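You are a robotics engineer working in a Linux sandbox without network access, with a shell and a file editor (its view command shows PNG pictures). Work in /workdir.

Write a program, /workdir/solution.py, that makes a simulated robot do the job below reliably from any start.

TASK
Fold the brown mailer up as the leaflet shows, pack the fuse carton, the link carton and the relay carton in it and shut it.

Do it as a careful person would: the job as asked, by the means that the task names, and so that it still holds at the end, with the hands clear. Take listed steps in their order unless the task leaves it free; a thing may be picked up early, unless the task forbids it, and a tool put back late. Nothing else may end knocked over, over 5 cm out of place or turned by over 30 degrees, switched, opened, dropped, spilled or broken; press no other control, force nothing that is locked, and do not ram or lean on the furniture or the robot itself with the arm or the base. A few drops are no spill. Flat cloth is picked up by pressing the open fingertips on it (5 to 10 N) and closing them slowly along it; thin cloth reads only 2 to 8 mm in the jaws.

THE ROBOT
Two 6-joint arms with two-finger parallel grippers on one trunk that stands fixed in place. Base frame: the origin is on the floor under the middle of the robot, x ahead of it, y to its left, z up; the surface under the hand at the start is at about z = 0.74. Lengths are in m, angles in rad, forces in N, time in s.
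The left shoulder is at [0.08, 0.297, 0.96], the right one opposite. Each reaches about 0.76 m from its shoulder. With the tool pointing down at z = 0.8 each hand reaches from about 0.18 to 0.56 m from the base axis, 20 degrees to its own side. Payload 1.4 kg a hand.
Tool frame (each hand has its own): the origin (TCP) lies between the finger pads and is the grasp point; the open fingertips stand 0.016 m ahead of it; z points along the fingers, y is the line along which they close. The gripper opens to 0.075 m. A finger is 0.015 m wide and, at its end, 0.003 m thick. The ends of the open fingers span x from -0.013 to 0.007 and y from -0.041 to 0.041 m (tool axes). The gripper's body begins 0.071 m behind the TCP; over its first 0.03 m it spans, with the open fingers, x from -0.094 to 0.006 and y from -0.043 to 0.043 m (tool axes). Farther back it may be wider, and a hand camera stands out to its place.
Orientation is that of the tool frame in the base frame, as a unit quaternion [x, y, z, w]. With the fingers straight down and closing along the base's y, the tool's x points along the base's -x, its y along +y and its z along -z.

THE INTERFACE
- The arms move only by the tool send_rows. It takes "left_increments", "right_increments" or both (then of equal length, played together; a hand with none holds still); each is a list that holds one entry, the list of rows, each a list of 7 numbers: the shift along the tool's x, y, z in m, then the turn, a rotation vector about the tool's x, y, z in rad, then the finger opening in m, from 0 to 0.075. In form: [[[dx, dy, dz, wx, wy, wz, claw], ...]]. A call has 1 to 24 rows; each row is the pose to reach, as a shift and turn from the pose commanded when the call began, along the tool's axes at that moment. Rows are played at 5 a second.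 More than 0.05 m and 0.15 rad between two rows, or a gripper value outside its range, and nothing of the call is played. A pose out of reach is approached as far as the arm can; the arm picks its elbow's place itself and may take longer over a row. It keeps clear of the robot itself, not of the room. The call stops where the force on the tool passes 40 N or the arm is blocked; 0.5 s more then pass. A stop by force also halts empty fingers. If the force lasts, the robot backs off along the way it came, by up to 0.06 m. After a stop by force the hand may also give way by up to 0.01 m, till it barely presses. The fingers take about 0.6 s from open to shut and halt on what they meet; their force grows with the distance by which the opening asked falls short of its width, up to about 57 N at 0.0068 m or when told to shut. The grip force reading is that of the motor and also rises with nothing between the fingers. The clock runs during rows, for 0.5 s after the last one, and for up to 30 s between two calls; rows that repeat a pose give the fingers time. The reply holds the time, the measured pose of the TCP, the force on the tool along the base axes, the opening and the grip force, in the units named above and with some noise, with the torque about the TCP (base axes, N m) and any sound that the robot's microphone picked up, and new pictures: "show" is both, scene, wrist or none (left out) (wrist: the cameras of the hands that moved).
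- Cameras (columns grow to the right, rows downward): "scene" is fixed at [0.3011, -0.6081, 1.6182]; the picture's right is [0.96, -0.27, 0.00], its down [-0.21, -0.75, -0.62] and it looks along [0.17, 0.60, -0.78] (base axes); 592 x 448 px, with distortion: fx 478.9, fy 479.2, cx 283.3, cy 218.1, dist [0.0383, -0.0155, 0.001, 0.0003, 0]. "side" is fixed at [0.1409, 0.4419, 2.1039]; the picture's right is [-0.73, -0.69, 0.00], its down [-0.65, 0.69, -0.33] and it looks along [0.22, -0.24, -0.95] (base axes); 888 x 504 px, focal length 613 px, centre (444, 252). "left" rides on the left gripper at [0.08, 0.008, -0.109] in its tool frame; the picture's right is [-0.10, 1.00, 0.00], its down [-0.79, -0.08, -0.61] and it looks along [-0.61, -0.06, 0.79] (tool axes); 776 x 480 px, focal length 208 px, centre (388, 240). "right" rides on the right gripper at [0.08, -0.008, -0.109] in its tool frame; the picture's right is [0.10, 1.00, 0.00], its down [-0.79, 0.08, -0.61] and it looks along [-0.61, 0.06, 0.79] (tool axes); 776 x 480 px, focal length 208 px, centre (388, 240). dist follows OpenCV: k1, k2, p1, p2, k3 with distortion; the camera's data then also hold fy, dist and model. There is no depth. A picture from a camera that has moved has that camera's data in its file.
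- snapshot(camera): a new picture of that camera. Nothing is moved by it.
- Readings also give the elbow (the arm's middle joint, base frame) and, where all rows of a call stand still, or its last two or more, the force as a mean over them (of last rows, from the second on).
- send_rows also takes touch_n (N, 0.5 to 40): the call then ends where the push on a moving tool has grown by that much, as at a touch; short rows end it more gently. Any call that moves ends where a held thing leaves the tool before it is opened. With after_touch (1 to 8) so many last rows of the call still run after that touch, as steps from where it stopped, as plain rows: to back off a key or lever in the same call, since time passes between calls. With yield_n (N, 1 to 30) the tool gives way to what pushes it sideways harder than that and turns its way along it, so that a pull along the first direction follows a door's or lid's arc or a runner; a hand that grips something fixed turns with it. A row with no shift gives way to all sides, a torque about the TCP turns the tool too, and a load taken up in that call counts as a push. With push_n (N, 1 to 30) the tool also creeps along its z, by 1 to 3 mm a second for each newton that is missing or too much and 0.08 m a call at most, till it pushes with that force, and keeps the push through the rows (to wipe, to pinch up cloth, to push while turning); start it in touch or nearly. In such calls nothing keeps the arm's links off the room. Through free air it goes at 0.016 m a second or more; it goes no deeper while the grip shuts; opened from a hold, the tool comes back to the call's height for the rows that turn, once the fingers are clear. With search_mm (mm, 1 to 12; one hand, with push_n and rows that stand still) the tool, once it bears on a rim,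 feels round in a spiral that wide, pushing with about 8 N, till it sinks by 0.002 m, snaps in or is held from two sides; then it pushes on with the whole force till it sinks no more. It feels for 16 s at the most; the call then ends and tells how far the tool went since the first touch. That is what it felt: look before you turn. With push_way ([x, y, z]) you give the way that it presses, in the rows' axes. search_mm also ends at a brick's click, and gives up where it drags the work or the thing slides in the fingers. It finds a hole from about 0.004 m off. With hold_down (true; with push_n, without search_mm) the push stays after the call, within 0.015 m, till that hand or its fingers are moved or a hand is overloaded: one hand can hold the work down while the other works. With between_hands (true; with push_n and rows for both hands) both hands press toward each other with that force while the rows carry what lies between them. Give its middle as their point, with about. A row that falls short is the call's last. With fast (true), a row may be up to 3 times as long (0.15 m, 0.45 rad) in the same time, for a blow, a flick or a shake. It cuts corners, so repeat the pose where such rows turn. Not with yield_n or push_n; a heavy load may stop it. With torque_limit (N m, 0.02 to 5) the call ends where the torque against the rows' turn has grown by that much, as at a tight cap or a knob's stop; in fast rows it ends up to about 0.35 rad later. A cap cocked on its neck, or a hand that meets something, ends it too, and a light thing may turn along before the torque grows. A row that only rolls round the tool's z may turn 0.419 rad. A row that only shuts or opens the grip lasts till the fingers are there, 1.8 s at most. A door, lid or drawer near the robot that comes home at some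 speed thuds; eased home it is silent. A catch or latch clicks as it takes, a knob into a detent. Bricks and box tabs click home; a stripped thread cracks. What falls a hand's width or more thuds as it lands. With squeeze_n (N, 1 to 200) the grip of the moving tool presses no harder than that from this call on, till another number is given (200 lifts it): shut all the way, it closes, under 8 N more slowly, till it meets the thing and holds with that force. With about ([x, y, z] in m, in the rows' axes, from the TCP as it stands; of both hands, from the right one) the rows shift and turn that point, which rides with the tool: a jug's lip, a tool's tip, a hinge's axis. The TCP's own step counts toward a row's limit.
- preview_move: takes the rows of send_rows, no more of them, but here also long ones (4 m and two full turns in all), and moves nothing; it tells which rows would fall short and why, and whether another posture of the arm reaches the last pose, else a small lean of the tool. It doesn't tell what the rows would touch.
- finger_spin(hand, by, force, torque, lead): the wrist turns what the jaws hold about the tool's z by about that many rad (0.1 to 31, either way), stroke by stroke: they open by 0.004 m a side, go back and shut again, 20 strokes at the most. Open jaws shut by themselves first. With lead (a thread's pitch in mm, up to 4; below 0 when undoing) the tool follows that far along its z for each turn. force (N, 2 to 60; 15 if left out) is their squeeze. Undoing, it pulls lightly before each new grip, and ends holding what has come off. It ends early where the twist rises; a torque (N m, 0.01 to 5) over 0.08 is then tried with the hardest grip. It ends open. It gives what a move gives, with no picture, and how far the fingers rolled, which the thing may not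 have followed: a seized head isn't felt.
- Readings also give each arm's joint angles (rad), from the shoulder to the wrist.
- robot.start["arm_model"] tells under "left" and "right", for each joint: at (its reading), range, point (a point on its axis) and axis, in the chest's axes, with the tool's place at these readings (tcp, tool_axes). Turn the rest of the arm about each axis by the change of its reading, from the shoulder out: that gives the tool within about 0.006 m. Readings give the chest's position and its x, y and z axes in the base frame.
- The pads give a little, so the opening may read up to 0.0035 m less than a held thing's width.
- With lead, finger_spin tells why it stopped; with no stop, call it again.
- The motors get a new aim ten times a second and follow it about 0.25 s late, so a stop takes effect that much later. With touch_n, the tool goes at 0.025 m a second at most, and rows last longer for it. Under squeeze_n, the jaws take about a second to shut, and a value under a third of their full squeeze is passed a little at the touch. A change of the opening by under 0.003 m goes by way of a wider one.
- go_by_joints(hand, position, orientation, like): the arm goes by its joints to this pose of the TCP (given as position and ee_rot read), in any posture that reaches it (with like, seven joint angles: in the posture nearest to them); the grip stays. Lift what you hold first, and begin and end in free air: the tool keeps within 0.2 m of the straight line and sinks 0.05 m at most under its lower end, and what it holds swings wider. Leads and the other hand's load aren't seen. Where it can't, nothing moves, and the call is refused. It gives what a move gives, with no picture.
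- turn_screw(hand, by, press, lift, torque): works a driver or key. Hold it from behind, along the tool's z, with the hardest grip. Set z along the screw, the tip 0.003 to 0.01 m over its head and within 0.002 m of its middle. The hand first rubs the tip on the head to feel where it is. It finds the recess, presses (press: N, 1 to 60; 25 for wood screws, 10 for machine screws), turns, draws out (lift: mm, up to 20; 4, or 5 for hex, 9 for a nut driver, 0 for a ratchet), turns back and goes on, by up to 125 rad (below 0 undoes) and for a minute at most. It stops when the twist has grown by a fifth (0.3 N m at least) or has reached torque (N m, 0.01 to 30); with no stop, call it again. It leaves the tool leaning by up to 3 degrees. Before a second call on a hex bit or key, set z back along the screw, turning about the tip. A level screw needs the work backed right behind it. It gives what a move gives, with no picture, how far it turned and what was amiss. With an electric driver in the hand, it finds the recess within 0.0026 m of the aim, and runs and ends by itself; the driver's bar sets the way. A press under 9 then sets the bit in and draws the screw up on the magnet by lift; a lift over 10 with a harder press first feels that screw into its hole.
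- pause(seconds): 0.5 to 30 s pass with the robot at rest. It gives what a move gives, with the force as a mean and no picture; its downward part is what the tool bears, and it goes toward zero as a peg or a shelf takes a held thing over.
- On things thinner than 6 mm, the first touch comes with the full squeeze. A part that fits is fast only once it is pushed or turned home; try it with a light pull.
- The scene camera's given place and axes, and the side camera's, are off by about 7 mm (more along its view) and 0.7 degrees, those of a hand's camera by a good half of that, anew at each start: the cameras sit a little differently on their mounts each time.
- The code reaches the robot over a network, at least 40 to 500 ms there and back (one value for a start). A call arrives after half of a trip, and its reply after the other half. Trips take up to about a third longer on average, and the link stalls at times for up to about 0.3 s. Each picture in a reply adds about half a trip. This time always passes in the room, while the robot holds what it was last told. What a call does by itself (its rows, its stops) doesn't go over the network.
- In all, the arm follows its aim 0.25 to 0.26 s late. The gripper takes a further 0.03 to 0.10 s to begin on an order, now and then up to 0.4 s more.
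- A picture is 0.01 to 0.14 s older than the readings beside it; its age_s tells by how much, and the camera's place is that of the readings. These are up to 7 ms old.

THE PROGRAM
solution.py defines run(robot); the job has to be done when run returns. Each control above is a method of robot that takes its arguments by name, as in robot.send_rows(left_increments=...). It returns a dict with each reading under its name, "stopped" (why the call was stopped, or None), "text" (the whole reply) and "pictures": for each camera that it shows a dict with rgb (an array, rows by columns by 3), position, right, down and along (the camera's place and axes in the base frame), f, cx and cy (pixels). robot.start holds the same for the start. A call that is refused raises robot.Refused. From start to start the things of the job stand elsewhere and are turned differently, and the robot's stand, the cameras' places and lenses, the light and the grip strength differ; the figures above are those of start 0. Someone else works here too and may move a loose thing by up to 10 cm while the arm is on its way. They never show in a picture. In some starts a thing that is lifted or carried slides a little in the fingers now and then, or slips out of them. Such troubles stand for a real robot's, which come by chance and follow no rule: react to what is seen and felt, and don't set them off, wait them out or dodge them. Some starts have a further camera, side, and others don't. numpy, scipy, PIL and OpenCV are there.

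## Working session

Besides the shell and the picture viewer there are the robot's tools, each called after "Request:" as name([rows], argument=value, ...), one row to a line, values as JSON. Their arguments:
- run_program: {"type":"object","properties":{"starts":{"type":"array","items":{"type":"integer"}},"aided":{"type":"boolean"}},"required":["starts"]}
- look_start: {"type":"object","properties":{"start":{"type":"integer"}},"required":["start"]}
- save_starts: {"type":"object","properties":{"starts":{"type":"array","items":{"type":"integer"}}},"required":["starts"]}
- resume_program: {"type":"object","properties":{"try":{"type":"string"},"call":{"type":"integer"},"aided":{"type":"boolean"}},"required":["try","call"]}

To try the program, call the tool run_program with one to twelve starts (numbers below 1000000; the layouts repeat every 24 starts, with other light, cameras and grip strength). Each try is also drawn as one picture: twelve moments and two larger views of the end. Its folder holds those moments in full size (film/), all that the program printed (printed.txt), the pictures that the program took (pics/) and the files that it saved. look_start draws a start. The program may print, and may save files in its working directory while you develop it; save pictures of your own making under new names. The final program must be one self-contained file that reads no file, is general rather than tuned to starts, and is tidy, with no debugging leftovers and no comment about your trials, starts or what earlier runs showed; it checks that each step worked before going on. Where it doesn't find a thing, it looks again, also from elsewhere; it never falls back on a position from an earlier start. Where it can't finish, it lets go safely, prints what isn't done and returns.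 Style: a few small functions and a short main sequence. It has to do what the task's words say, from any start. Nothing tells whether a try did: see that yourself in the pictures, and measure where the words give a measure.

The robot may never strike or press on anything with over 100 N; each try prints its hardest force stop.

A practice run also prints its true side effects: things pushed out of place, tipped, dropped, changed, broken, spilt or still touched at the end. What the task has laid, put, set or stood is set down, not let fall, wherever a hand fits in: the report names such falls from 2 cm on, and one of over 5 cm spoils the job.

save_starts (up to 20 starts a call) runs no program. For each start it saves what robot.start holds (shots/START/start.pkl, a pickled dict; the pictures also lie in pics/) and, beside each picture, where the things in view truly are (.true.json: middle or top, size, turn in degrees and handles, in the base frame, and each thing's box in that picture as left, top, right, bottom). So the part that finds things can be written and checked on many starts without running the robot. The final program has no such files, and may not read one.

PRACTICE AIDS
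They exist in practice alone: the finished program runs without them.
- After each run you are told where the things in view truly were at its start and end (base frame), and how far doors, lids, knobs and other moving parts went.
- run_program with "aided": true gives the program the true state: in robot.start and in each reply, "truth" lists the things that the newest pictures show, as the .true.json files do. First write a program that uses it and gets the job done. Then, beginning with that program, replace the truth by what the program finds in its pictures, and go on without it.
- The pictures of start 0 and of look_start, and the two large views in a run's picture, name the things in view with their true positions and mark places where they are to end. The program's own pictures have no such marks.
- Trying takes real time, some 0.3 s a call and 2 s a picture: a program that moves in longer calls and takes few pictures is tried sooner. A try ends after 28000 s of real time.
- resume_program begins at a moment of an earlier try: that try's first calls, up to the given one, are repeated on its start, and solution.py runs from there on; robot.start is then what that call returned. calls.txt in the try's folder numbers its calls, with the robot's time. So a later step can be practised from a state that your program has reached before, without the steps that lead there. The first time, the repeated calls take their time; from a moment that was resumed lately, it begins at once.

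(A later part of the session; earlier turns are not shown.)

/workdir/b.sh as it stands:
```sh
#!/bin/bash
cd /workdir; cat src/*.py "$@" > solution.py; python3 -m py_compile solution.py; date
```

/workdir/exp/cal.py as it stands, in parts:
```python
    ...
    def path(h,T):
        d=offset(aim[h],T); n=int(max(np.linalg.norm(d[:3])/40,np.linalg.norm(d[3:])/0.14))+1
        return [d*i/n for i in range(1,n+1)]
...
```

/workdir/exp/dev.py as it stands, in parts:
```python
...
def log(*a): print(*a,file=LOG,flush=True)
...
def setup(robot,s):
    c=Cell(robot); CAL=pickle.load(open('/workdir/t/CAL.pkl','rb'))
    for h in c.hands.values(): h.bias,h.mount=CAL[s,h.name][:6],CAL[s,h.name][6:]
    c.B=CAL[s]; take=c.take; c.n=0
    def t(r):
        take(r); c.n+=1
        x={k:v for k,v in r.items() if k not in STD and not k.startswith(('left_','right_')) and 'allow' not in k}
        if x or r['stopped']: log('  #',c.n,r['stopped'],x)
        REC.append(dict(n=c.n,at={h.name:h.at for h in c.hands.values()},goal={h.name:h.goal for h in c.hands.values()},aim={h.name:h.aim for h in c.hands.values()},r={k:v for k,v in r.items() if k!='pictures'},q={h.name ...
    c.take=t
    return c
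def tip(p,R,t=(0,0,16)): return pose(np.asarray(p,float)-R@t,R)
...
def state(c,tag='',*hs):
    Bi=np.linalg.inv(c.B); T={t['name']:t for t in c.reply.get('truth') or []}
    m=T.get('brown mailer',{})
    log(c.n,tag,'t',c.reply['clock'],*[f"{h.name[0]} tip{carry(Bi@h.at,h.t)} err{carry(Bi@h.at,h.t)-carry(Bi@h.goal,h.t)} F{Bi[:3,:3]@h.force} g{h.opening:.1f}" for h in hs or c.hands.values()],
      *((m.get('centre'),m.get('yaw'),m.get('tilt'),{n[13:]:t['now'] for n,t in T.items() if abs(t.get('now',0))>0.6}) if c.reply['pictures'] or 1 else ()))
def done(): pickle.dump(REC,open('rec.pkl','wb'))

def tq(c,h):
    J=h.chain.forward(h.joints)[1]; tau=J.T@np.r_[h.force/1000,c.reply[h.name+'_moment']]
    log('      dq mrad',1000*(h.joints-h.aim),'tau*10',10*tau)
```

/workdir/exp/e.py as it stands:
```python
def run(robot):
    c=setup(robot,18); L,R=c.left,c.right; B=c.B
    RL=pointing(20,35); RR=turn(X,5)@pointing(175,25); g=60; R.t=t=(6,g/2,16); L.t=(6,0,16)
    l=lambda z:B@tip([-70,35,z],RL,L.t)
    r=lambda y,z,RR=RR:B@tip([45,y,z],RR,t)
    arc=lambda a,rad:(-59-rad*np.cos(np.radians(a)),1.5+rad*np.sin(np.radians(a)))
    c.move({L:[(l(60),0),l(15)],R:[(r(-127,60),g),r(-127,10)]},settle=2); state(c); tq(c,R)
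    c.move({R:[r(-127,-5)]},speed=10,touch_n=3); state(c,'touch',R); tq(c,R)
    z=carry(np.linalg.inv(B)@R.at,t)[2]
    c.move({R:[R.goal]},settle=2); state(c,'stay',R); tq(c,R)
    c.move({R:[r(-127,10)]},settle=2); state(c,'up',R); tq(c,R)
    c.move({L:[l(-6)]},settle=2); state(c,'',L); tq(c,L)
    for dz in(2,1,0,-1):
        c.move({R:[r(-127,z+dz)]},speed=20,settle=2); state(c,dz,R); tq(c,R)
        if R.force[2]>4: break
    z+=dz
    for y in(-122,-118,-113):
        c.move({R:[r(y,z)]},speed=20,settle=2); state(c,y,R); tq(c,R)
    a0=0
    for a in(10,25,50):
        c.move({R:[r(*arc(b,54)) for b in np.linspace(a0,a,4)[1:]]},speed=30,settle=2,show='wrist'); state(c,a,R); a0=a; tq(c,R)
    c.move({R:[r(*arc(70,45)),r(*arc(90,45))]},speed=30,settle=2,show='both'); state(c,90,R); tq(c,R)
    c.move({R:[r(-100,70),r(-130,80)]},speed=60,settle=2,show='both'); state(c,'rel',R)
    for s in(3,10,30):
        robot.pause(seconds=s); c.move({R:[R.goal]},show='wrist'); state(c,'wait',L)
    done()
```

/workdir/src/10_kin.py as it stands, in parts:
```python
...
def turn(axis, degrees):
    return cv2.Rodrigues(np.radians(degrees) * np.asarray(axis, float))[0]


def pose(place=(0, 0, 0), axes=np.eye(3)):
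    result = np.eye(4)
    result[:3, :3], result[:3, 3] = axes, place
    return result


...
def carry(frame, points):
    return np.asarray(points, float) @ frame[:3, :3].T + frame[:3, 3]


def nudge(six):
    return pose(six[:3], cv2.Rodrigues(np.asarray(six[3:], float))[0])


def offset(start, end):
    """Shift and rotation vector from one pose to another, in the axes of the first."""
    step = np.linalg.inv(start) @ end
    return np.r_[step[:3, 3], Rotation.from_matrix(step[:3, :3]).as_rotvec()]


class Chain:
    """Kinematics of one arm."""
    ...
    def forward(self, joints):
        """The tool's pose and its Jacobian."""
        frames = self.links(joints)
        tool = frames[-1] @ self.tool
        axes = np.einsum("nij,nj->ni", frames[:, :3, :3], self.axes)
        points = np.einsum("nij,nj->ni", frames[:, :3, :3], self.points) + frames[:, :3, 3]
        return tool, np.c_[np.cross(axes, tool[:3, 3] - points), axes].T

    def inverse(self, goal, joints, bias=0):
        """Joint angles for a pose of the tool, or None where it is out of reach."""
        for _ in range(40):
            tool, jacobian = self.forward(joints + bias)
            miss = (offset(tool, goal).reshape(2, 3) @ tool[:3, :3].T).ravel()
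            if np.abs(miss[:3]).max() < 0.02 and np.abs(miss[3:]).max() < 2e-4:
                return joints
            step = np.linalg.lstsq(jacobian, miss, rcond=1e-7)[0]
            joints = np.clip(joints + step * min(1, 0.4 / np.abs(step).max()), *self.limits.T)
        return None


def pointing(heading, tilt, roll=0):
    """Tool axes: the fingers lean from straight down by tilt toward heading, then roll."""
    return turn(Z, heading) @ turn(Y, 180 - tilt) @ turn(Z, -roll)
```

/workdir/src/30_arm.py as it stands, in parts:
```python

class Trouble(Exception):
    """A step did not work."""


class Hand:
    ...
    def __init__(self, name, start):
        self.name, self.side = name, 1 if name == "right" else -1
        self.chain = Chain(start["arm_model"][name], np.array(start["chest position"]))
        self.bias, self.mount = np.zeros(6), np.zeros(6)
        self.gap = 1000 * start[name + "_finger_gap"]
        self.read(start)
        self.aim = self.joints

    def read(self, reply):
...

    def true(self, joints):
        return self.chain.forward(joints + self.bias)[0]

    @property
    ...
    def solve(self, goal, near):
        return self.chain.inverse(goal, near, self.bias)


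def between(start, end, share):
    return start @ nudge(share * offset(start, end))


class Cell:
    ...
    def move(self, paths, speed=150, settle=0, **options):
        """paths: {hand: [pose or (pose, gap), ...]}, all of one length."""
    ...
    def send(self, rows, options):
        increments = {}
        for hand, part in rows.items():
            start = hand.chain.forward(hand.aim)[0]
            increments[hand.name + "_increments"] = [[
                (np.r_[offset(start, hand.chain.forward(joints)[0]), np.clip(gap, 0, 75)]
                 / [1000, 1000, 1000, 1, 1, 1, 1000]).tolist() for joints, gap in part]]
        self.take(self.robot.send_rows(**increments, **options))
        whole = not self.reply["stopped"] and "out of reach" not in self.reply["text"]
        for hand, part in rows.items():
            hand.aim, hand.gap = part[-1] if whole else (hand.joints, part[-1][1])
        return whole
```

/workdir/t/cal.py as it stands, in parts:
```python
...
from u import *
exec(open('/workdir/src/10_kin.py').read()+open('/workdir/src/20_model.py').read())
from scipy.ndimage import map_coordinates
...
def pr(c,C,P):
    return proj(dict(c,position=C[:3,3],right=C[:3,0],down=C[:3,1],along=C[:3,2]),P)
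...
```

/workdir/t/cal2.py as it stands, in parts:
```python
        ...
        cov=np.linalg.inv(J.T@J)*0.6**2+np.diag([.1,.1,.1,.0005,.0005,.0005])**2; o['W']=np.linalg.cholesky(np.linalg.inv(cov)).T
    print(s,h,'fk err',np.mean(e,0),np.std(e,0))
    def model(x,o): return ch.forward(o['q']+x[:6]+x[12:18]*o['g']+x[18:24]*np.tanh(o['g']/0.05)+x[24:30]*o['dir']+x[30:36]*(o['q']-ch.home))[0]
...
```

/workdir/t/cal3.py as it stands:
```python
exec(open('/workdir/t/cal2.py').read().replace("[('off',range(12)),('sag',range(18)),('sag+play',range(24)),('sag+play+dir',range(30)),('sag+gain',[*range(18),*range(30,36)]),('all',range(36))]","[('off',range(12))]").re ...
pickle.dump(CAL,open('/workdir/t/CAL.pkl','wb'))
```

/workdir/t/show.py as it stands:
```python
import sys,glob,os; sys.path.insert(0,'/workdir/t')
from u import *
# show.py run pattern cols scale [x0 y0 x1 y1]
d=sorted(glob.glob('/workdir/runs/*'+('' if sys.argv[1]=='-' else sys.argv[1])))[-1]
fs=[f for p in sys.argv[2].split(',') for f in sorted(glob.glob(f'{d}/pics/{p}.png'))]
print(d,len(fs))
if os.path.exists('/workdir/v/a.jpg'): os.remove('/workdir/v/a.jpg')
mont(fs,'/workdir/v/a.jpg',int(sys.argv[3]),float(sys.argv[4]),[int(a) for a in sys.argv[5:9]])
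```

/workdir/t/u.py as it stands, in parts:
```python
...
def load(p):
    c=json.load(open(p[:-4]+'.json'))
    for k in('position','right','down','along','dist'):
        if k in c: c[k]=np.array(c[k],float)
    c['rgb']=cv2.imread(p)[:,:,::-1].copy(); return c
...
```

```bash
cd /workdir; python3 - <<'E'
s=open('t/cal2.py').read()
s=s[:s.index("    print(s,h,'fk err'")].replace("def grav","CAL={}\ndef grav").replace("o['g']=","o['qr']=qr;o['g']=")
s+='''    M=O[0]['M']@nudge(np.mean([offset(O[0]['M'],o['M']) for o in O],0)); print(s,h,M[:3,3],np.std([offset(M,o['M']) for o in O],0)*[1,1,1,57,57,57])
    for o in O: o['qc']=ch.inverse(o['T']@o['M']@np.linalg.inv(M),o['q'])
    S=pose(ch.points[0])
    def model(x,o,k):
        c2=copy.copy(ch); c2.points=ch.points+np.r_[np.zeros(3),x[42:57]].reshape(6,3)
        return S@nudge(x[36:42])@np.linalg.inv(S)@c2.forward(o[k]+x[:6]+x[12:18]*o['g']+x[18:24]*np.tanh(o['g']/0.05)+x[24:30]*o['dir']+x[30:36]*(o['q']-ch.home))[0]
    b=list(range(36,42))
    for name,idx,k in[('off',[*range(12),*b],'q'),('off qr',[*range(12),*b],'qr'),('off qc',[*range(12),*b],'qc'),('sag',[*range(18),*b],'q'),('sag+play+dir',[*range(30),*b],'q'),('sag+links',[*range(18),*range(36,57)],'q')]:
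        pri=np.r_[[.04]*6,[4]*3,[.007]*3,[.02]*6,[.01]*12,[.02]*6,10,10,10,.01,.01,.01,[2]*15]
        def full(y): x=np.zeros(57); x[idx]=y*pri[idx]; return x
        def res(y):
            x=full(y); return np.concatenate([o['W']@offset(D['B']@o['C'],model(x,o,k)@M@nudge(x[6:12])) for o in O]+[y])
        r=least_squares(res,np.zeros(len(idx)),max_nfev=4,method='lm' if 0 else 'trf',x_scale=10); x=full(r.x)
        E=np.array([(D['B']@o['C']@np.linalg.inv(M@nudge(x[6:12])))[:3,3]-model(x,o,k)[:3,3] for o in O])
        print('   ',name,round(r.cost),'tcp rms',np.sqrt((E**2).mean(0)))
        if name=='off': CAL[s,h]=dict(bias=x[:6],M=M@nudge(x[6:12]),base=S@nudge(x[36:42])@np.linalg.inv(S)); CAL[s]=D['B']
        if name in('off','sag'): print('      off',np.degrees(x[:6]),'cam',x[6:9],np.degrees(x[9:12]),'sag',np.degrees(x[12:18]),'base',x[36:39],np.degrees(x[39:42]))
pickle.dump(CAL,open('/workdir/t/CAL.pkl','wb'))
'''
open('t/cal3.py','w').write('import copy\n'+s)
E
cd t; time python3 cal3.py
```

```text
22 left [  80.02    7.93 -109.36] [0.27 0.22 0.19 0.04 0.05 0.05]
    off 718 tcp rms [0.52 0.94 0.49]
      off [-0.24  1.61 -0.45 -1.3  -0.24  1.03] cam [1.46 3.99 4.12] [-0.5  -0.1  -0.15] sag [0. 0. 0. 0. 0. 0.] base [-7.52  0.14 -2.58] [ 0.26 -1.55  0.01]
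    off qr 698 tcp rms [0.48 0.91 0.47]
    off qc 692 tcp rms [0.53 0.91 0.53]
    sag 544 tcp rms [0.53 0.85 0.46]
      off [-0.19  0.9  -0.22 -1.32 -0.2   1.06] cam [1.41 3.17 5.06] [-0.5  -0.11 -0.16] sag [-0.    0.04 -0.01  0.32  0.58  2.74] base [-6.66  0.33 -3.54] [ 0.09 -1.65  0.01]
    sag+play+dir 442 tcp rms [0.48 0.73 0.42]
    sag+links 496 tcp rms [0.51 0.8  0.4 ]
22 right [  82.59   -7.82 -106.51] [0.71 0.37 0.31 0.05 0.03 0.03]
    off 993 tcp rms [0.7  1.11 0.45]
      off [-0.09  0.43  0.03 -5.17 -1.53 -1.88] cam [ 2.91  9.05 -9.04] [-0.1   0.23  0.03] sag [0. 0. 0. 0. 0. 0.] base [-20.85  -3.39   1.24] [-0.4  -0.58 -0.01]
    off qr 1118 tcp rms [0.8  1.19 0.48]
    off qc 865 tcp rms [0.7  1.   0.48]
    sag 546 tcp rms [0.69 0.84 0.32]
      off [-0.06  0.26 -0.44 -5.33 -1.5  -1.88] cam [ 2.67  8.45 -7.95] [-0.12  0.25  0.04] sag [0.   0.02 0.15 0.28 0.83 1.25] base [-20.14  -3.3    0.71] [-0.1  -0.89 -0.  ]
    sag+play+dir 493 tcp rms [0.66 0.82 0.32]
    sag+links 433 tcp rms [0.66 0.73 0.32]
23 left [  80.07    7.98 -109.47] [0.18 0.26 0.16 0.05 0.05 0.04]
    off 586 tcp rms [0.47 0.85 0.41]
      off [ 0.48  1.05 -0.42 -2.81  1.2  -0.81] cam [ 2.52  1.29 -5.51] [0.18 0.3  0.19] sag [0. 0. 0. 0. 0. 0.] base [-12.11   0.17  -0.86] [-0.05 -0.78 -0.03]
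    off qr 671 tcp rms [0.54 0.84 0.46]
    off qc 598 tcp rms [0.46 0.88 0.39]
    sag 445 tcp rms [0.51 0.73 0.35]
      off [ 0.52  0.91 -0.53 -2.98  1.21 -0.8 ] cam [ 2.57  0.42 -4.35] [0.2  0.28 0.18] sag [-0.    0.02  0.06  0.26  0.71  2.  ] base [-11.79   0.55  -0.56] [-0.27 -0.98 -0.03]
    sag+play+dir 372 tcp rms [0.47 0.65 0.31]
    sag+links 409 tcp rms [0.48 0.71 0.3 ]
23 right [  80.38   -7.31 -109.07] [0.4  0.57 0.69 0.05 0.06 0.05]
    off 1108 tcp rms [0.71 0.97 0.58]
      off [-0.05  0.34  0.14 -0.49  1.35 -2.16] cam [ 0.46  3.37 -1.7 ] [-0.31  0.3   0.13] sag [0. 0. 0. 0. 0. 0.] base [-2.55  5.35 -1.31] [-0.07 -0.45 -0.  ]
    off qr 1138 tcp rms [0.67 1.   0.63]
    off qc 1019 tcp rms [0.65 0.97 0.55]
    sag 529 tcp rms [0.64 0.86 0.4 ]
      off [-0.03  0.23 -0.24 -0.62  1.36 -2.16] cam [ 0.35  2.59 -0.41] [-0.34  0.31  0.15] sag [ 0.    0.03  0.12  0.34  1.08 -0.65] base [-2.    5.54 -2.  ] [ 0.33 -0.92 -0.  ]
    sag+play+dir 494 tcp rms [0.65 0.88 0.39]
    sag+links 464 tcp rms [0.61 0.82 0.39]
18 left [  80.16    7.89 -109.54] [0.19 0.24 0.17 0.06 0.05 0.05]
    off 892 tcp rms [0.73 0.76 0.63]
      off [-0.12  0.72 -0.26 -5.11  0.43 -2.63] cam [-2.26  1.12  1.95] [-0.09  0.02  0.18] sag [0. 0. 0. 0. 0. 0.] base [-22.96  -2.77  -0.31] [-0.03 -0.77  0.01]
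    off qr 1067 tcp rms [0.76 0.86 0.67]
    off qc 857 tcp rms [0.74 0.71 0.65]
    sag 623 tcp rms [0.74 0.59 0.46]
      off [-0.07  0.94 -0.76 -5.42  0.46 -2.64] cam [-2.18  0.15  3.31] [-0.07 -0.    0.16] sag [0.   0.   0.14 0.23 0.85 3.56] base [-22.74  -2.15   0.78] [-0.35 -1.06  0.01]
    sag+play+dir 497 tcp rms [0.66 0.58 0.49]
    sag+links 560 tcp rms [0.68 0.62 0.38]
18 right [  80.5    -7.38 -109.24] [0.56 0.52 0.63 0.07 0.06 0.04]
    off 1037 tcp rms [0.61 0.88 0.62]
      off [ 0.06  0.5   0.09 -3.33  0.28 -1.48] cam [-2.19  0.92 -3.54] [0.17 0.37 0.29] sag [0. 0. 0. 0. 0. 0.] base [-13.02   0.6   -0.42] [ 0.16 -0.77  0.  ]
    off qr 1066 tcp rms [0.66 0.84 0.64]
    off qc 1043 tcp rms [0.62 0.94 0.56]
    sag 541 tcp rms [0.64 0.76 0.44]
      off [ 0.03  0.23 -0.31 -3.45  0.31 -1.53] cam [-2.25  0.14 -2.37] [0.13 0.38 0.3 ] sag [0.   0.03 0.12 0.29 0.87 1.57] base [-12.92   1.01  -0.8 ] [ 0.46 -1.01  0.  ]
    sag+play+dir 431 tcp rms [0.58 0.67 0.42]
    sag+links 486 tcp rms [0.61 0.78 0.4 ]
real	0m15.429s
user	0m15.565s
sys	0m0.052s
```

```bash
cd /workdir; python3 - <<'E'
s=open('src/10_kin.py').read()
s=s.replace("def inverse(self, goal, joints, bias=0):","def inverse(self, goal, joints, bend=lambda joints: joints):").replace("self.forward(joints + bias)","self.forward(bend(joints))")
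open('src/10_kin.py','w').write(s)
s=open('src/30_arm.py').read()
s=s.replace("self.bias, self.mount = np.zeros(6), np.zeros(6)","self.bias, self.base = np.zeros(6), np.eye(4)")
s=s.replace('''    def true(self, joints):
        return self.chain.forward(joints + self.bias)[0]
''','''    def bend(self, joints):
        """The true joint angles: misread by a bias, and sagging under the hand's weight."""
        tool, jacobian = self.chain.forward(joints)
        lever = jacobian[2] + np.cross(jacobian[3:].T, tool[:3, :3] @ HAND_WEIGHT_AT)[:, 2]
        return joints + self.bias - SAG * lever

    def true(self, joints):
        return self.base @ self.chain.forward(self.bend(joints))[0]
''').replace("self.chain.inverse(goal, near, self.bias)","self.chain.inverse(np.linalg.inv(self.base) @ goal, near, self.bend)")
s=s.replace("class Trouble","HAND_WEIGHT_AT = np.array([-35, 0, -85])\nSAG = np.array([0, 1, 3.5, 5, 10, 10]) * 1e-5  # rad for each mm of lever\n\n\nclass Trouble")
open('src/30_arm.py','w').write(s)
E
cat > t/cal4.py <<'E'
from cal import *
np.set_printoptions(precision=2,suppress=True,linewidth=200)
out=pickle.load(open('/workdir/t/cal.pkl','rb')); sets=[]
for s in out:
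  D=out[s]; L=D['L']
  for h in('left','right'):
    ch=Chain(L[0]['arm_model'][h],np.array(L[0]['chest position'])); O=[o for o in D['obs'] if o['h']==h]
    for o in O:
        o['q']=ch.inverse(o['T'],np.array(L[o['i']][h+'_joint angles'])[ch.used]); T,J=ch.forward(o['q']); o['g']=J[2]+np.cross(J[3:].T,T[:3,:3]@[-35,0,-85])[:,2]
        f=lambda x:((pr(o['c'],o['C']@nudge(x),o['P'])-o['tg'])*o['nn']).sum(1)
        J=np.array([(f(1e-5*v)-f(0*v))/1e-5 for v in np.eye(6)]).T
        cov=np.linalg.inv(J.T@J)*0.6**2+np.diag([.3,.3,.3,.0015,.0015,.0015])**2; o['W']=np.linalg.cholesky(np.linalg.inv(cov)).T
    M=O[0]['M']@nudge(np.mean([offset(O[0]['M'],o['M']) for o in O],0))
    sets.append((s,h,D,ch,O,M))
pri=np.r_[[.01,.01,.01,.05,.03,.03],[4]*3,[.007]*3,15,15,15,.02,.02,.02]
def rs(y,sag,st,E=0):
    s,h,D,ch,O,M=st; x=y*pri; S=pose(ch.points[0]); base=S@nudge(x[12:])@np.linalg.inv(S); Mm=M@nudge(x[6:12])
    Ts=[base@ch.forward(o['q']+x[:6]-sag*1e-5*o['g'])[0] for o in O]
    if E:
        e=np.array([(D['B']@o['C']@np.linalg.inv(Mm)-T)[:3,3] for o,T in zip(O,Ts)])
        print(s,h,np.sqrt((e**2).mean(0)),np.degrees(x[:6]),x[6:9],x[12:15],np.degrees(x[15:]))
        return dict(bias=x[:6],M=Mm,base=base)
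    return np.concatenate([o['W']@offset(D['B']@o['C'],T@Mm) for o,T in zip(O,Ts)]+[y])
v=np.zeros(6*18+6)
for it in range(3):
    Js=[];Rs=[]
    for k,st in enumerate(sets):
        idx=np.r_[k*18:k*18+18,108:114]; f=lambda u:rs(u[:18],u[18:],st); r0=f(v[idx]); J=np.zeros((len(r0),114)); J[:,idx]=np.array([(f(v[idx]+1e-3*e)-r0)/1e-3 for e in np.eye(24)]).T; Js.append(J);Rs.append(r0)
    v-=np.linalg.lstsq(np.vstack(Js+[np.eye(114)[108:]*.1]),np.concatenate(Rs+[v[108:]*.1]),rcond=None)[0]
print(v[108:])
CAL={}
for k,st in enumerate(sets): CAL[st[:2]]=rs(v[k*18:k*18+18],v[108:],st,1); CAL[st[0]]=st[2]['B']
pickle.dump(CAL,open('/workdir/t/CAL.pkl','wb'))
E
cd t; python3 cal4.py
```

```text
[-0.    1.04  3.17  3.08 12.98  7.47]
22 left [0.54 0.83 0.46] [-0.04  1.29 -0.69 -1.39 -0.23  1.04] [1.25 2.9  5.33] [-6.95  0.48 -2.18] [ 0.04 -1.73  0.17]
22 right [0.68 0.85 0.32] [-0.02  0.28 -0.24 -5.2  -1.52 -1.86] [ 2.65  8.41 -7.75] [-20.55  -3.51   0.76] [-0.08 -0.91 -0.07]
23 left [0.55 0.72 0.31] [ 0.11  0.67 -0.59 -2.92  1.21 -0.74] [ 2.5   0.22 -4.23] [-11.32   0.58  -0.37] [-0.24 -0.96 -0.45]
23 right [0.66 0.85 0.47] [-0.01  0.23 -0.08 -0.61  1.35 -2.1 ] [ 0.36  2.69 -0.58] [-2.21  5.61 -1.42] [ 0.22 -0.83 -0.05]
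18 left [0.72 0.59 0.5 ] [-0.01  0.57 -0.6  -5.17  0.47 -2.58] [-2.17  0.24  3.28] [-22.69  -2.07  -0.35] [-0.36 -1.04  0.06]
18 right [0.67 0.72 0.46] [ 0.01  0.37 -0.16 -3.45  0.32 -1.49] [-2.39  0.24 -2.27] [-13.16   0.9   -0.29] [ 0.46 -1.07  0.03]
```

```bash
cd /workdir
python3 - <<'E'
s=open('src/30_arm.py').read()
s=s.replace("[0, 1, 3.5, 5, 10, 10]","[0, 1, 3.2, 3.1, 13, 7.5]")
s=s.replace('''            hand.aim, hand.gap = part[-1] if whole else (hand.joints, part[-1][1])
''','''            hand.aim, hand.gap = part[-1] if whole else hand.reached(part)
''').replace('''

def between''','''
    def reached(self, rows):
        """Where on its rows a call has been stopped: that is the new commanded pose."""
        way = np.array([np.r_[row] for row in [(self.aim, self.gap)] + rows])
        way = np.concatenate([np.linspace(a, b, 12) for a, b in zip(way, way[1:])])
        now = self.chain.forward(self.joints)[0]
        misses = [offset(now, self.chain.forward(row[:6])[0]) * [1, 1, 1, 20, 20, 20] for row in way]
        best = way[np.argmin(np.linalg.norm(misses, axis=1))]
        return best[:6], best[6]


def between''')
open('src/30_arm.py','w').write(s)
s=open('exp/dev.py').read()
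s=s.replace("h.bias,h.mount=CAL[s,h.name][:6],CAL[s,h.name][6:]","h.bias,h.base,h.eye=[CAL[s,h.name][k] for k in('bias','base','M')]").replace("if x or r['stopped']: log('  #',c.n,r['stopped'],x)","if x or r['stopped']: log('  #',c.n,x or r['stopped'])")
open('exp/dev.py','w').write(s)
s=open('exp/e.py').read()
s=s.replace("; tq(c,R)","").replace("; tq(c,L)","").replace("    c.move({R:[R.goal]},settle=2); state(c,'stay',R)\n","").replace("for y in(-122,-118,-113)","for y in(-122,-118,-113,-108)").replace("arc(b,54)","arc(b,49)").replace("(2,1,0,-1)","(2,1,0.3)")
open('exp/e.py','w').write(s)
E
./b.sh exp/dev.py exp/e.py
```

```text
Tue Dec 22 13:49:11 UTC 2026
```

Request:
run_program(starts=[18], aided=true)

```text
start 18: the program ran to its end; ended at 82 s after 22 calls; force stops 0; side effects: mailer is still touched; picture: runs/009_start18/film.png
truly, at the start (base frame, m): brown mailer middle [0.409, -0.043, 0.741], turned -93.0 degrees; fuse carton middle [0.433, 0.261, 0.754], turned -68.0 degrees; brown mailer inside top [0.413, -0.043, 0.743], turned -93.0 degrees; link carton middle [0.328, -0.363, 0.752], turned -79.0 degrees; relay carton middle [0.325, 0.262, 0.755], turned -172.0 degrees; brown mailer right front ear middle [0.313, -0.165, 0.741], turned to -0.0 degrees (shut 90.0, open 0.0); brown mailer front wall middle [0.319, -0.038, 0.741], turned to 0.0 degrees (shut 90.0, open 0.0); brown mailer right outer wall middle [0.402, -0.178, 0.741], turned to -0.0 degrees (shut 90.0, open 0.0); brown mailer right wall top middle [0.4, -0.213, 0.741], turned to 0.0 degrees (shut 90.0, open 0.0); brown mailer right inner wall middle [0.398, -0.247, 0.741], turned to 0.0 degrees (shut 90.0, open 0.0); brown mailer right back ear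 middle [0.491, -0.174, 0.741], turned to 0.0 degrees (shut 90.0, open 0.0); brown mailer back wall middle [0.499, -0.048, 0.741], turned to -0.0 degrees (shut 90.0, open 0.0); brown mailer left front ear middle [0.326, 0.087, 0.741], turned to -0.0 degrees (shut 90.0, open 0.0); brown mailer left outer wall middle [0.416, 0.092, 0.741], turned to -0.0 degrees (shut 90.0, open 0.0); brown mailer left wall top middle [0.418, 0.126, 0.741], turned to 0.0 degrees (shut 90.0, open 0.0); brown mailer left back ear middle [0.504, 0.078, 0.741], turned to 0.0 degrees (shut 90.0, open 0.0)
truly, at the end (base frame, m): brown mailer middle [0.414, -0.048, 0.741], turned -91.0 degrees; fuse carton middle [0.433, 0.261, 0.754], turned -68.0 degrees; brown mailer inside top [0.418, -0.048, 0.743], turned -91.0 degrees; link carton middle [0.328, -0.363, 0.752], turned -79.0 degrees; relay carton middle [0.325, 0.262, 0.755], turned -172.0 degrees; brown mailer left outer wall middle [0.417, 0.087, 0.742], turned to 0.0 degrees (shut 90.0, open 0.0); brown mailer left back ear middle [0.506, 0.076, 0.742], turned to 0.0 degrees (shut 90.0, open 0.0); brown mailer back wall middle [0.505, -0.05, 0.741], turned to 0.0 degrees (shut 90.0, open 0.0); brown mailer left wall top middle [0.418, 0.122, 0.742], turned to -0.0 degrees (shut 90.0, open 0.0); brown mailer front wall middle [0.324, -0.046, 0.742], turned to 0.4 degrees (shut 90.0, open 0.0); brown mailer right front ear middle [0.322, -0.172, 0.742], turned to -0.0 degrees (shut 90.0, open 0.0); brown mailer left front ear middle [0.328, 0.08, 0.742], turned to -0.0 degrees (shut 90.0, open 0.0); brown mailer left inner wall middle [0.419, 0.156, 0.742], turned to -0.0 degrees (shut 90.0, open 0.0); brown mailer left lid wing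 middle [0.597, 0.063, 0.741], turned to 0.0 degrees (shut 90.0, open 0.0); brown mailer lid middle [0.593, -0.052, 0.742], turned to -0.0 degrees (shut 90.0, open 0.0); brown mailer right outer wall middle [0.411, -0.183, 0.742], turned to -0.0 degrees (shut 90.0, open 0.0)
truly, parts that move: brown mailer right front ear turns from 90 (shut) to 0 (open) degrees: -0 at the start, -0 to -0 on the way, -0 at the end; brown mailer front wall turns from 90 (shut) to 0 (open) degrees: 0 at the start, 0 to 0.4 on the way, 0.4 at the end; brown mailer right outer wall turns from 90 (shut) to 0 (open) degrees: -0 at the start, -0 to -0 on the way, -0 at the end; brown mailer right wall top turns from 90 (shut) to 0 (open) degrees: 0 at the start, 0 to 0 on the way, -0 at the end; brown mailer right inner wall turns from 90 (shut) to 0 (open) degrees: 0 at the start, 0 to 0 on the way, 0 at the end; brown mailer right back ear turns from 90 (shut) to 0 (open) degrees: 0 at the start, 0 to 0 on the way, 0 at the end; brown mailer back wall turns from 90 (shut) to 0 (open) degrees: -0 at the start, -0 to -0 on the way, 0 at the end; brown mailer left front ear turns from 90 (shut) to 0 (open) degrees: -0 at the start, -0 to -0 on the way, -0 at the end
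```

```bash
cd /workdir; cat $(ls -d runs/* | tail -1)/log.txt
```

```text
1  t 5.1 l tip[-70.5  34.   14.1] err[-0.5 -1.  -0.9] F[-0.5 -0.3  0.9] g0.0 r tip[  45.5 -126.7   10.2] err[0.5 0.3 0.2] F[ 0.1 -0.2  2. ] g59.7 [0.409, -0.043, 0.741] -93.0 0 {}
  # 2 {'stopped in row 8 (right hand)': "the force on the tool changed by as much as was asked; the commanded pose now lies on the row's line, as far along as the tool got"}
2 touch t 7.4 r tip[  44.7 -126.8   -0.1] err[-0.3  0.2  0.1] F[0.1 0.  1.5] g59.7 [0.409, -0.043, 0.741] -93.0 0 {}
3 up t 8.8 r tip[  43.9 -126.8    9.3] err[-1.1  0.2 -0.7] F[-0.6  0.9 -0.6] g59.7 [0.409, -0.043, 0.741] -93.0 0 {}
4  t 10.2 l tip[-70.2  33.3   0.5] err[-0.2 -1.7  6.5] F[-5.4 -5.7 17.7] g0.0 [0.409, -0.043, 0.741] -93.0 0 {}
5 2 t 12.0 r tip[  44.6 -126.2    2.6] err[-0.4  0.8  0.7] F[-0.2  0.1  1.1] g59.7 [0.409, -0.043, 0.741] -93.0 0 {}
6 1 t 13.3 r tip[  44.2 -126.5    2. ] err[-0.8  0.5  1.1] F[-0.4 -0.2  1.2] g59.7 [0.409, -0.043, 0.741] -93.0 0 {}
7 0.3 t 14.7 r tip[  45.4 -127.2    0.7] err[ 0.4 -0.2  0.5] F[ 0.3 -0.5  1.6] g59.7 [0.409, -0.043, 0.741] -93.0 0 {}
8 -122 t 16.3 r tip[  44.7 -122.6    0.2] err[-0.3 -0.6  0. ] F[ 0.5 -1.3  1.2] g59.7 [0.409, -0.044, 0.741] -93.0 0 {}
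9 -118 t 17.9 r tip[  44.9 -120.4   -0.1] err[-0.1 -2.4 -0.3] F[ 1.  -2.7  0.8] g59.9 [0.409, -0.044, 0.741] -93.0 0 {}
10 -113 t 19.5 r tip[  45.4 -118.    -0.2] err[ 0.4 -5.  -0.4] F[ 0.6 -2.4  1.3] g59.9 [0.41, -0.045, 0.741] -92.0 0 {}
11 -108 t 21.0 r tip[  44.3 -114.7   -0.2] err[-0.7 -6.7 -0.4] F[ 0.1 -2.8  2.3] g59.9 [0.413, -0.046, 0.741] -91.0 0 {}
12 10 t 22.8 r tip[  43.  -108.6   10.6] err[-2.  -1.3  0.6] F[-0.5  0.1 -1.1] g60.3 [0.413, -0.046, 0.741] -91.0 0 {}
13 25 t 24.8 r tip[  43.6 -105.2   21.8] err[-1.4 -1.8 -0.4] F[-0.1  0.7 -0.9] g60.3 [0.413, -0.047, 0.741] -91.0 0 {}
14 50 t 27.3 r tip[ 44.6 -91.4  39.3] err[-0.4 -0.9  0.3] F[ 0.6 -1.2 -1.9] g60.3 [0.413, -0.047, 0.741] -91.0 0 {}
15 90 t 29.8 r tip[ 44.7 -59.6  47.6] err[-0.3 -0.6  1.1] F[ 0.7 -2.   0.5] g60.3 [0.413, -0.047, 0.741] -91.0 0 {}
16 rel t 32.7 r tip[  44.6 -130.9   79.1] err[-0.4 -0.9 -0.9] F[-1.4  1.8 -0.4] g60.3 [0.413, -0.047, 0.741] -91.0 0 {}
17 wait t 37.7 l tip[-68.1  36.2   0.6] err[1.9 1.2 6.6] F[-4.9 -3.5 13.5] g0.0 [0.413, -0.047, 0.741] -91.0 0 {}
18 wait t 49.6 l tip[-68.   36.5   0.6] err[2.  1.5 6.6] F[-3.5 -3.  13.2] g0.0 [0.414, -0.047, 0.741] -91.0 0 {}
19 wait t 81.5 l tip[-67.3  37.1   0.9] err[2.7 2.1 6.9] F[-3.5 -3.  12.7] g0.0 [0.414, -0.048, 0.741] -91.0 0 {}
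```

```bash
cd /workdir; cat > exp/e.py <<'E'

def run(robot):
    c=setup(robot,18); L,R=c.left,c.right; B=c.B
    RL=pointing(5,45); RR=turn(X,8)@pointing(178,30); g=40; R.t=t=(6,g/2,16); L.t=(6,0,16)
    l=lambda z:B@tip([25,25,z],RL,L.t)
    r=lambda y,z,RR=RR:B@tip([28,y,z],RR,t)
    arc=lambda a,rad:(-59-rad*np.cos(np.radians(a)),1.5+rad*np.sin(np.radians(a)))
    c.move({L:[(l(60),0),l(15)],R:[(r(-127,60),g),r(-127,10)]},settle=2); state(c)
    c.move({L:[l(-9)]},settle=2); state(c,'',L)
    c.move({R:[r(-127,-5)]},speed=10,touch_n=3); state(c,'touch',R)
    z=carry(np.linalg.inv(B)@R.at,t)[2]+.3
    for y in(-118,-111,-104):
        c.move({R:[r(y,z)]},speed=20,settle=2); state(c,y,R)
    for y,z in((-104,3),(-104,6),(-103,12),(-100,25),(-90,45)):
        c.move({R:[r(y,z)]},speed=20,settle=2,show='wrist'); state(c,z,R)
    c.move({R:[r(*arc(70,45)),r(*arc(90,45))]},speed=30,settle=2,show='both'); state(c,90,R)
    c.move({R:[r(-100,50),r(-130,50)]},speed=60,settle=2,show='both'); state(c,'rel',R)
    for s in(3,10,30):
        robot.pause(seconds=s); c.move({R:[R.goal]},show='wrist'); state(c,'wait',L)
    done()
E
./b.sh exp/dev.py exp/e.py
```

```text
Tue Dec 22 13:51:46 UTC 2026
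```

Request:
run_program(starts=[18], aided=true)

```text
start 18: the program ran to its end; ended at 79 s after 20 calls; force stops 0; side effects: mailer is still touched; picture: runs/010_start18/film.png
truly, at the start (base frame, m): brown mailer middle [0.409, -0.043, 0.741], turned -93.0 degrees; fuse carton middle [0.433, 0.261, 0.754], turned -68.0 degrees; brown mailer inside top [0.413, -0.043, 0.743], turned -93.0 degrees; link carton middle [0.328, -0.363, 0.752], turned -79.0 degrees; relay carton middle [0.325, 0.262, 0.755], turned -172.0 degrees; brown mailer right front ear middle [0.313, -0.165, 0.741], turned to -0.0 degrees (shut 90.0, open 0.0); brown mailer front wall middle [0.319, -0.038, 0.741], turned to 0.0 degrees (shut 90.0, open 0.0); brown mailer right outer wall middle [0.402, -0.178, 0.741], turned to -0.0 degrees (shut 90.0, open 0.0); brown mailer right wall top middle [0.4, -0.213, 0.741], turned to 0.0 degrees (shut 90.0, open 0.0); brown mailer right inner wall middle [0.398, -0.247, 0.741], turned to 0.0 degrees (shut 90.0, open 0.0); brown mailer right back ear middle [0.491, -0.174, 0.741], turned to 0.0 degrees (shut 90.0, open 0.0); brown mailer back wall middle [0.499, -0.048, 0.741], turned to -0.0 degrees (shut 90.0, open 0.0); brown mailer left front ear middle [0.326, 0.087, 0.741], turned to -0.0 degrees (shut 90.0, open 0.0); brown mailer left outer wall middle [0.416, 0.092, 0.741], turned to -0.0 degrees (shut 90.0, open 0.0); brown mailer left wall top middle [0.418, 0.126, 0.741], turned to 0.0 degrees (shut 90.0, open 0.0); brown mailer left back ear middle [0.504, 0.078, 0.741], turned to 0.0 degrees (shut 90.0, open 0.0)
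truly, at the end (base frame, m): brown mailer middle [0.423, -0.045, 0.741], turned -92.0 degrees; fuse carton middle [0.433, 0.261, 0.754], turned -68.0 degrees; brown mailer inside top [0.427, -0.045, 0.743], turned -92.0 degrees; link carton middle [0.328, -0.363, 0.752], turned -79.0 degrees; relay carton middle [0.325, 0.262, 0.755], turned -172.0 degrees; brown mailer back wall middle [0.514, -0.049, 0.741], turned to 0.0 degrees (shut 90.0, open 0.0); brown mailer front wall middle [0.333, -0.041, 0.741], turned to 0.0 degrees (shut 90.0, open 0.0); brown mailer right outer wall middle [0.418, -0.18, 0.741], turned to 0.0 degrees (shut 90.0, open 0.0); brown mailer right front ear middle [0.329, -0.167, 0.741], turned to 0.0 degrees (shut 90.0, open 0.0); brown mailer right back ear middle [0.507, -0.175, 0.742], turned to 0.0 degrees (shut 90.0, open 0.0); brown mailer right wall top middle [0.416, -0.215, 0.741], turned to -0.0 degrees (shut 90.0, open 0.0); brown mailer left outer wall middle [0.429, 0.09, 0.742], turned to 0.0 degrees (shut 90.0, open 0.0); brown mailer lid middle [0.603, -0.053, 0.741], turned to -0.0 degrees (shut 90.0, open 0.0); brown mailer left back ear middle [0.518, 0.077, 0.742], turned to 0.0 degrees (shut 90.0, open 0.0); brown mailer left front ear middle [0.34, 0.085, 0.742], turned to 0.0 degrees (shut 90.0, open 0.0); brown mailer right inner wall middle [0.415, -0.249, 0.741], turned to 0.0 degrees (shut 90.0, open 0.0)
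truly, parts that move: brown mailer right front ear turns from 90 (shut) to 0 (open) degrees: -0 at the start, -0 to -0 on the way, 0 at the end; brown mailer front wall turns from 90 (shut) to 0 (open) degrees: 0 at the start, 0 to 0 on the way, 0 at the end; brown mailer right outer wall turns from 90 (shut) to 0 (open) degrees: -0 at the start, -0 to -0 on the way, 0 at the end; brown mailer right wall top turns from 90 (shut) to 0 (open) degrees: 0 at the start, 0 to 0 on the way, -0 at the end; brown mailer right inner wall turns from 90 (shut) to 0 (open) degrees: 0 at the start, 0 to 0 on the way, 0 at the end; brown mailer right back ear turns from 90 (shut) to 0 (open) degrees: 0 at the start, 0 to 0 on the way, 0 at the end; brown mailer back wall turns from 90 (shut) to 0 (open) degrees: -0 at the start, -0 to -0 on the way, 0 at the end; brown mailer left front ear turns from 90 (shut) to 0 (open) degrees: -0 at the start, -0 to -0 on the way, 0 at the end
```

```bash
cd /workdir; cat $(ls -d runs/* | tail -1)/log.txt
```

```text
2  t 6.5 l tip[23.2 24.  14.7] err[-1.8 -1.  -0.3] F[0.9 0.2 0.5] g0.1 r tip[  26.7 -127.1   10.2] err[-1.3 -0.1  0.2] F[ 1.6 -0.3  1.5] g40.1 [0.409, -0.043, 0.741] -93.0 0 {}
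3  t 7.9 l tip[32.  32.1  1.4] err[ 7.   7.1 10.4] F[-1.  -1.3  6. ] g0.1 [0.41, -0.045, 0.741] -93.0 0 {}
  # 4 {'stopped in row 7 (right hand)': "the force on the tool changed by as much as was asked; the commanded pose now lies on the row's line, as far along as the tool got"}
4 touch t 10.2 r tip[  27.3 -127.8    0. ] err[-0.7 -0.8  0.1] F[ 1.3 -0.8  2.1] g40.1 [0.41, -0.045, 0.742] -93.0 0 {}
5 -118 t 11.9 r tip[  27.8 -120.9    0.9] err[-0.2 -2.9  0.5] F[ 0.4 -1.1  0.6] g40.1 [0.41, -0.045, 0.742] -93.0 0 {}
6 -111 t 13.5 r tip[  27.4 -113.2    1.1] err[-0.6 -2.2  0.7] F[ 1.1 -1.2  1.3] g40.1 [0.416, -0.045, 0.742] -93.0 0 {}
7 -104 t 15.1 r tip[  27.2 -105.5    0.4] err[-0.8 -1.5  0. ] F[ 0.6 -2.   0.9] g40.1 [0.423, -0.045, 0.742] -92.0 0 {}
8 3 t 16.5 r tip[  27.  -105.5    2.8] err[-1.  -1.5 -0.2] F[-0.3 -0.  -1.1] g40.1 [0.423, -0.045, 0.742] -92.0 0 {}
9 6 t 18.0 r tip[  26.7 -105.5    4.9] err[-1.3 -1.5 -1.1] F[ 0.2 -1.1 -1.4] g40.1 [0.423, -0.045, 0.742] -92.0 0 {}
10 12 t 19.7 r tip[  27.3 -103.8   10.7] err[-0.7 -0.8 -1.3] F[-1.4  0.3 -1.7] g40.1 [0.423, -0.045, 0.742] -92.0 0 {}
11 25 t 21.9 r tip[  27.5 -100.6   24.2] err[-0.5 -0.6 -0.8] F[ 0.7  0.1 -0.8] g40.1 [0.423, -0.045, 0.742] -92.0 0 {}
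12 45 t 24.4 r tip[ 27.7 -89.7  44.7] err[-0.3  0.3 -0.3] F[-0.1 -0.9 -0.3] g40.1 [0.423, -0.045, 0.742] -92.0 0 {}
13 90 t 26.9 r tip[ 27.2 -60.6  47.9] err[-0.8 -1.6  1.4] F[ 0.2 -2.7  0.6] g40.1 [0.423, -0.045, 0.742] -92.0 0 {}
14 rel t 29.7 r tip[  26.9 -129.5   49.8] err[-1.1  0.5 -0.2] F[-0.   0.9 -1.9] g40.3 [0.423, -0.045, 0.742] -92.0 0 {}
15 wait t 34.8 l tip[33.8 33.   3. ] err[ 8.8  8.  12. ] F[-0.5 -0.4  0.9] g0.1 [0.423, -0.045, 0.742] -92.0 0 {}
16 wait t 46.6 l tip[33.8 33.   3. ] err[ 8.8  8.  12. ] F[-0.7 -0.5  1.6] g0.1 [0.423, -0.045, 0.742] -92.0 0 {}
17 wait t 78.5 l tip[33.8 32.9  2.9] err[ 8.8  7.9 11.9] F[-0.3 -0.1 -0.4] g0.1 [0.423, -0.045, 0.741] -92.0 0 {}
```

```bash
cd /workdir; cat > /tmp/q.py <<'E'
import sys; sys.path.insert(0,'/workdir/t')
from cal import *
np.set_printoptions(precision=2,suppress=True,linewidth=200)
S=pickle.load(open('shots/18/start.pkl','rb')); ch=Chain(S['arm_model']['left'],np.array([0,0,.96]))
R=pickle.load(open('runs/010_start18/rec.pkl','rb'))
for r in R[1:9]:
    q=r['q']['left']; J=ch.forward(q)[1]; print(r['n'],q,1000*(q-r['aim']['left']),J.T@np.r_[np.array(r['r']['left_ft_force'])/1000,r['r']['left_moment']],r['r']['left_ft_force'])
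print(R[2]['r']['text'][:900])
E
python3 /tmp/q.py; python3 t/show.py - '*_scene' 3 .9
```

```text
2 [ 0.61  0.92  1.49  0.29  0.96 -0.7 ] [-0.29 -5.7  10.72 -3.7   5.37  2.43] [ 0.28 -0.37 -0.38 -0.18 -0.1  -0.01] [0.2, -0.9, 0.5]
3 [ 0.61  0.96  1.49  0.19  0.93 -0.7 ] [  -1.78   41.97   11.23 -105.3   -18.46    5.04] [-0.01 -2.72 -1.18 -0.21 -0.44  0.05] [-1.2, 1.1, 6.0]
4 [ 0.61  0.96  1.48  0.19  0.93 -0.7 ] [ -2.93 -14.27   4.62 -52.8  -26.53   3.74] [ 0.06 -0.06  0.21  0.16 -0.11  0.01] [-0.8, 0.7, 0.5]
5 [ 0.61  0.96  1.48  0.19  0.93 -0.7 ] [ -2.84 -13.46   3.04 -49.78 -26.56   3.04] [ 0.34 -0.38 -0.04  0.04 -0.21  0.05] [-1.0, 0.0, 1.0]
6 [ 0.61  0.96  1.48  0.19  0.93 -0.7 ] [ -2.72 -13.74   3.62 -50.17 -26.5    3.17] [ 0.86 -0.2   0.07  0.09 -0.37  0.08] [-1.5, -0.8, 0.7]
7 [ 0.61  0.96  1.48  0.19  0.93 -0.7 ] [ -2.72 -13.5    3.62 -50.41 -26.5    3.17] [-0.02  0.06  0.1   0.02  0.01 -0.03] [-0.3, 0.3, -0.1]
8 [ 0.61  0.96  1.48  0.19  0.93 -0.7 ] [ -2.89 -13.67   3.95 -50.46 -26.58   2.98] [ 0.29 -0.4  -0.05  0.06 -0.2   0.04] [-0.9, 0.1, 1.1]
9 [ 0.61  0.96  1.48  0.19  0.93 -0.7 ] [ -2.77 -13.71   4.53 -51.08 -26.52   3.11] [-0.14 -0.05  0.01 -0.01  0.02 -0.02] [-0.1, 0.4, 0.1]
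clock: 7.9
left_position: [0.4411, -0.0585, 0.7475]
left_ee_rot: [0.622, 0.682, -0.292, 0.249]
left_ft_force: [-1.2, 1.1, 6.0]
left_mean force: [-2.07, 1.7, 7.37]
left_moment: [-0.07, -0.05, 0.02]
left_finger_gap: 0.0001
left_gripper_force: 45.8
left_joint angles: [0.607, 0.963, 0.0, 1.484, 0.195, 0.932, -0.703]
left_elbow: [0.2549, 0.1655, 1.113]
right_position: [0.2985, -0.0752, 0.7629]
right_ee_rot: [-0.655, 0.714, 0.138, 0.205]
right_ft_force: [0.4, -0.3, 1.2]
right_mean force: [-0.09, -0.31, 1.34]
right_moment: [0.03, 0.03, 0.04]
right_finger_gap: 0.0401
right_gripper_force: 0.1
right_joint angles: [0.696, 0.379, 0.0, 2.402, -0.051, 1.281, -0.726]
right_elbow: [0.1513, -0.2288, 1.2038]
left joints allow a turn about the tool's z of: [1.222, -2.793]
chest position: [-0.0002, -0.0001, 0.9601]
chest axes: [[1.0, 0.0, 0.0001], [0.0, 1.0, 0.0], [-0.0001, 0.0, 1.0]]
/workdir/runs/010_start18 3
```

View /workdir/v/a.jpg

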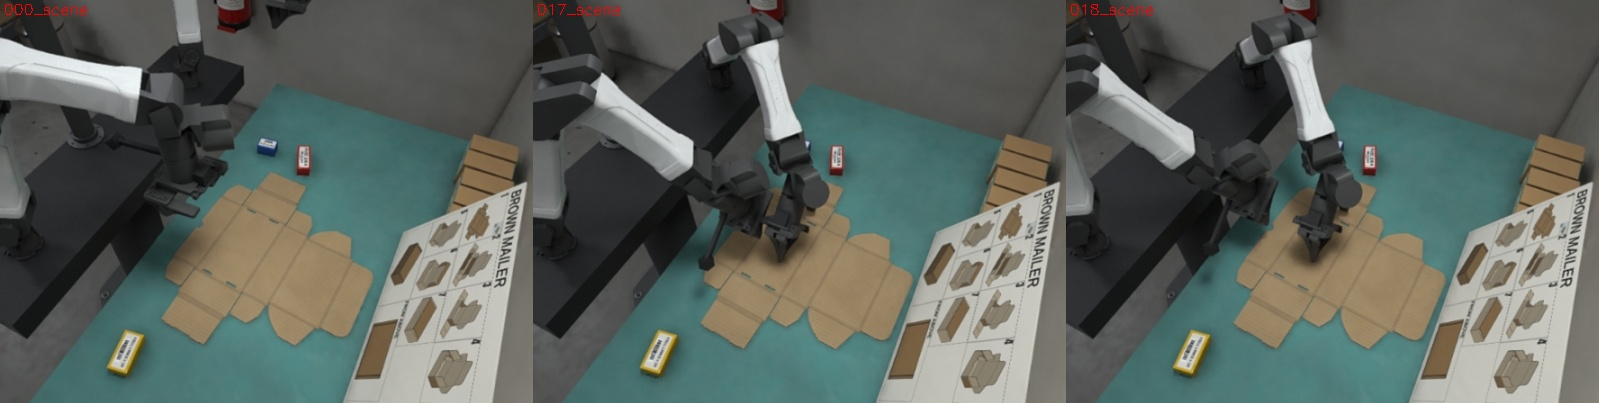

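```bash
cd /workdir
python3 - <<'E'
s=open('exp/e.py').read()
a="    c.move({L:[l(-9)]},settle=2); state(c,'',L)\n"
s=s.replace(a,"").replace("    for y in(-118,-111,-104)",a+"    for y in(-118,-111,-104)").replace("pointing(5,45)","pointing(-5,30)").replace("[25,25,z]","[22,45,z]")
open('exp/e.py','w').write(s)
E
./b.sh exp/dev.py exp/e.py
```

```text
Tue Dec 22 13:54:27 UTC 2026
```

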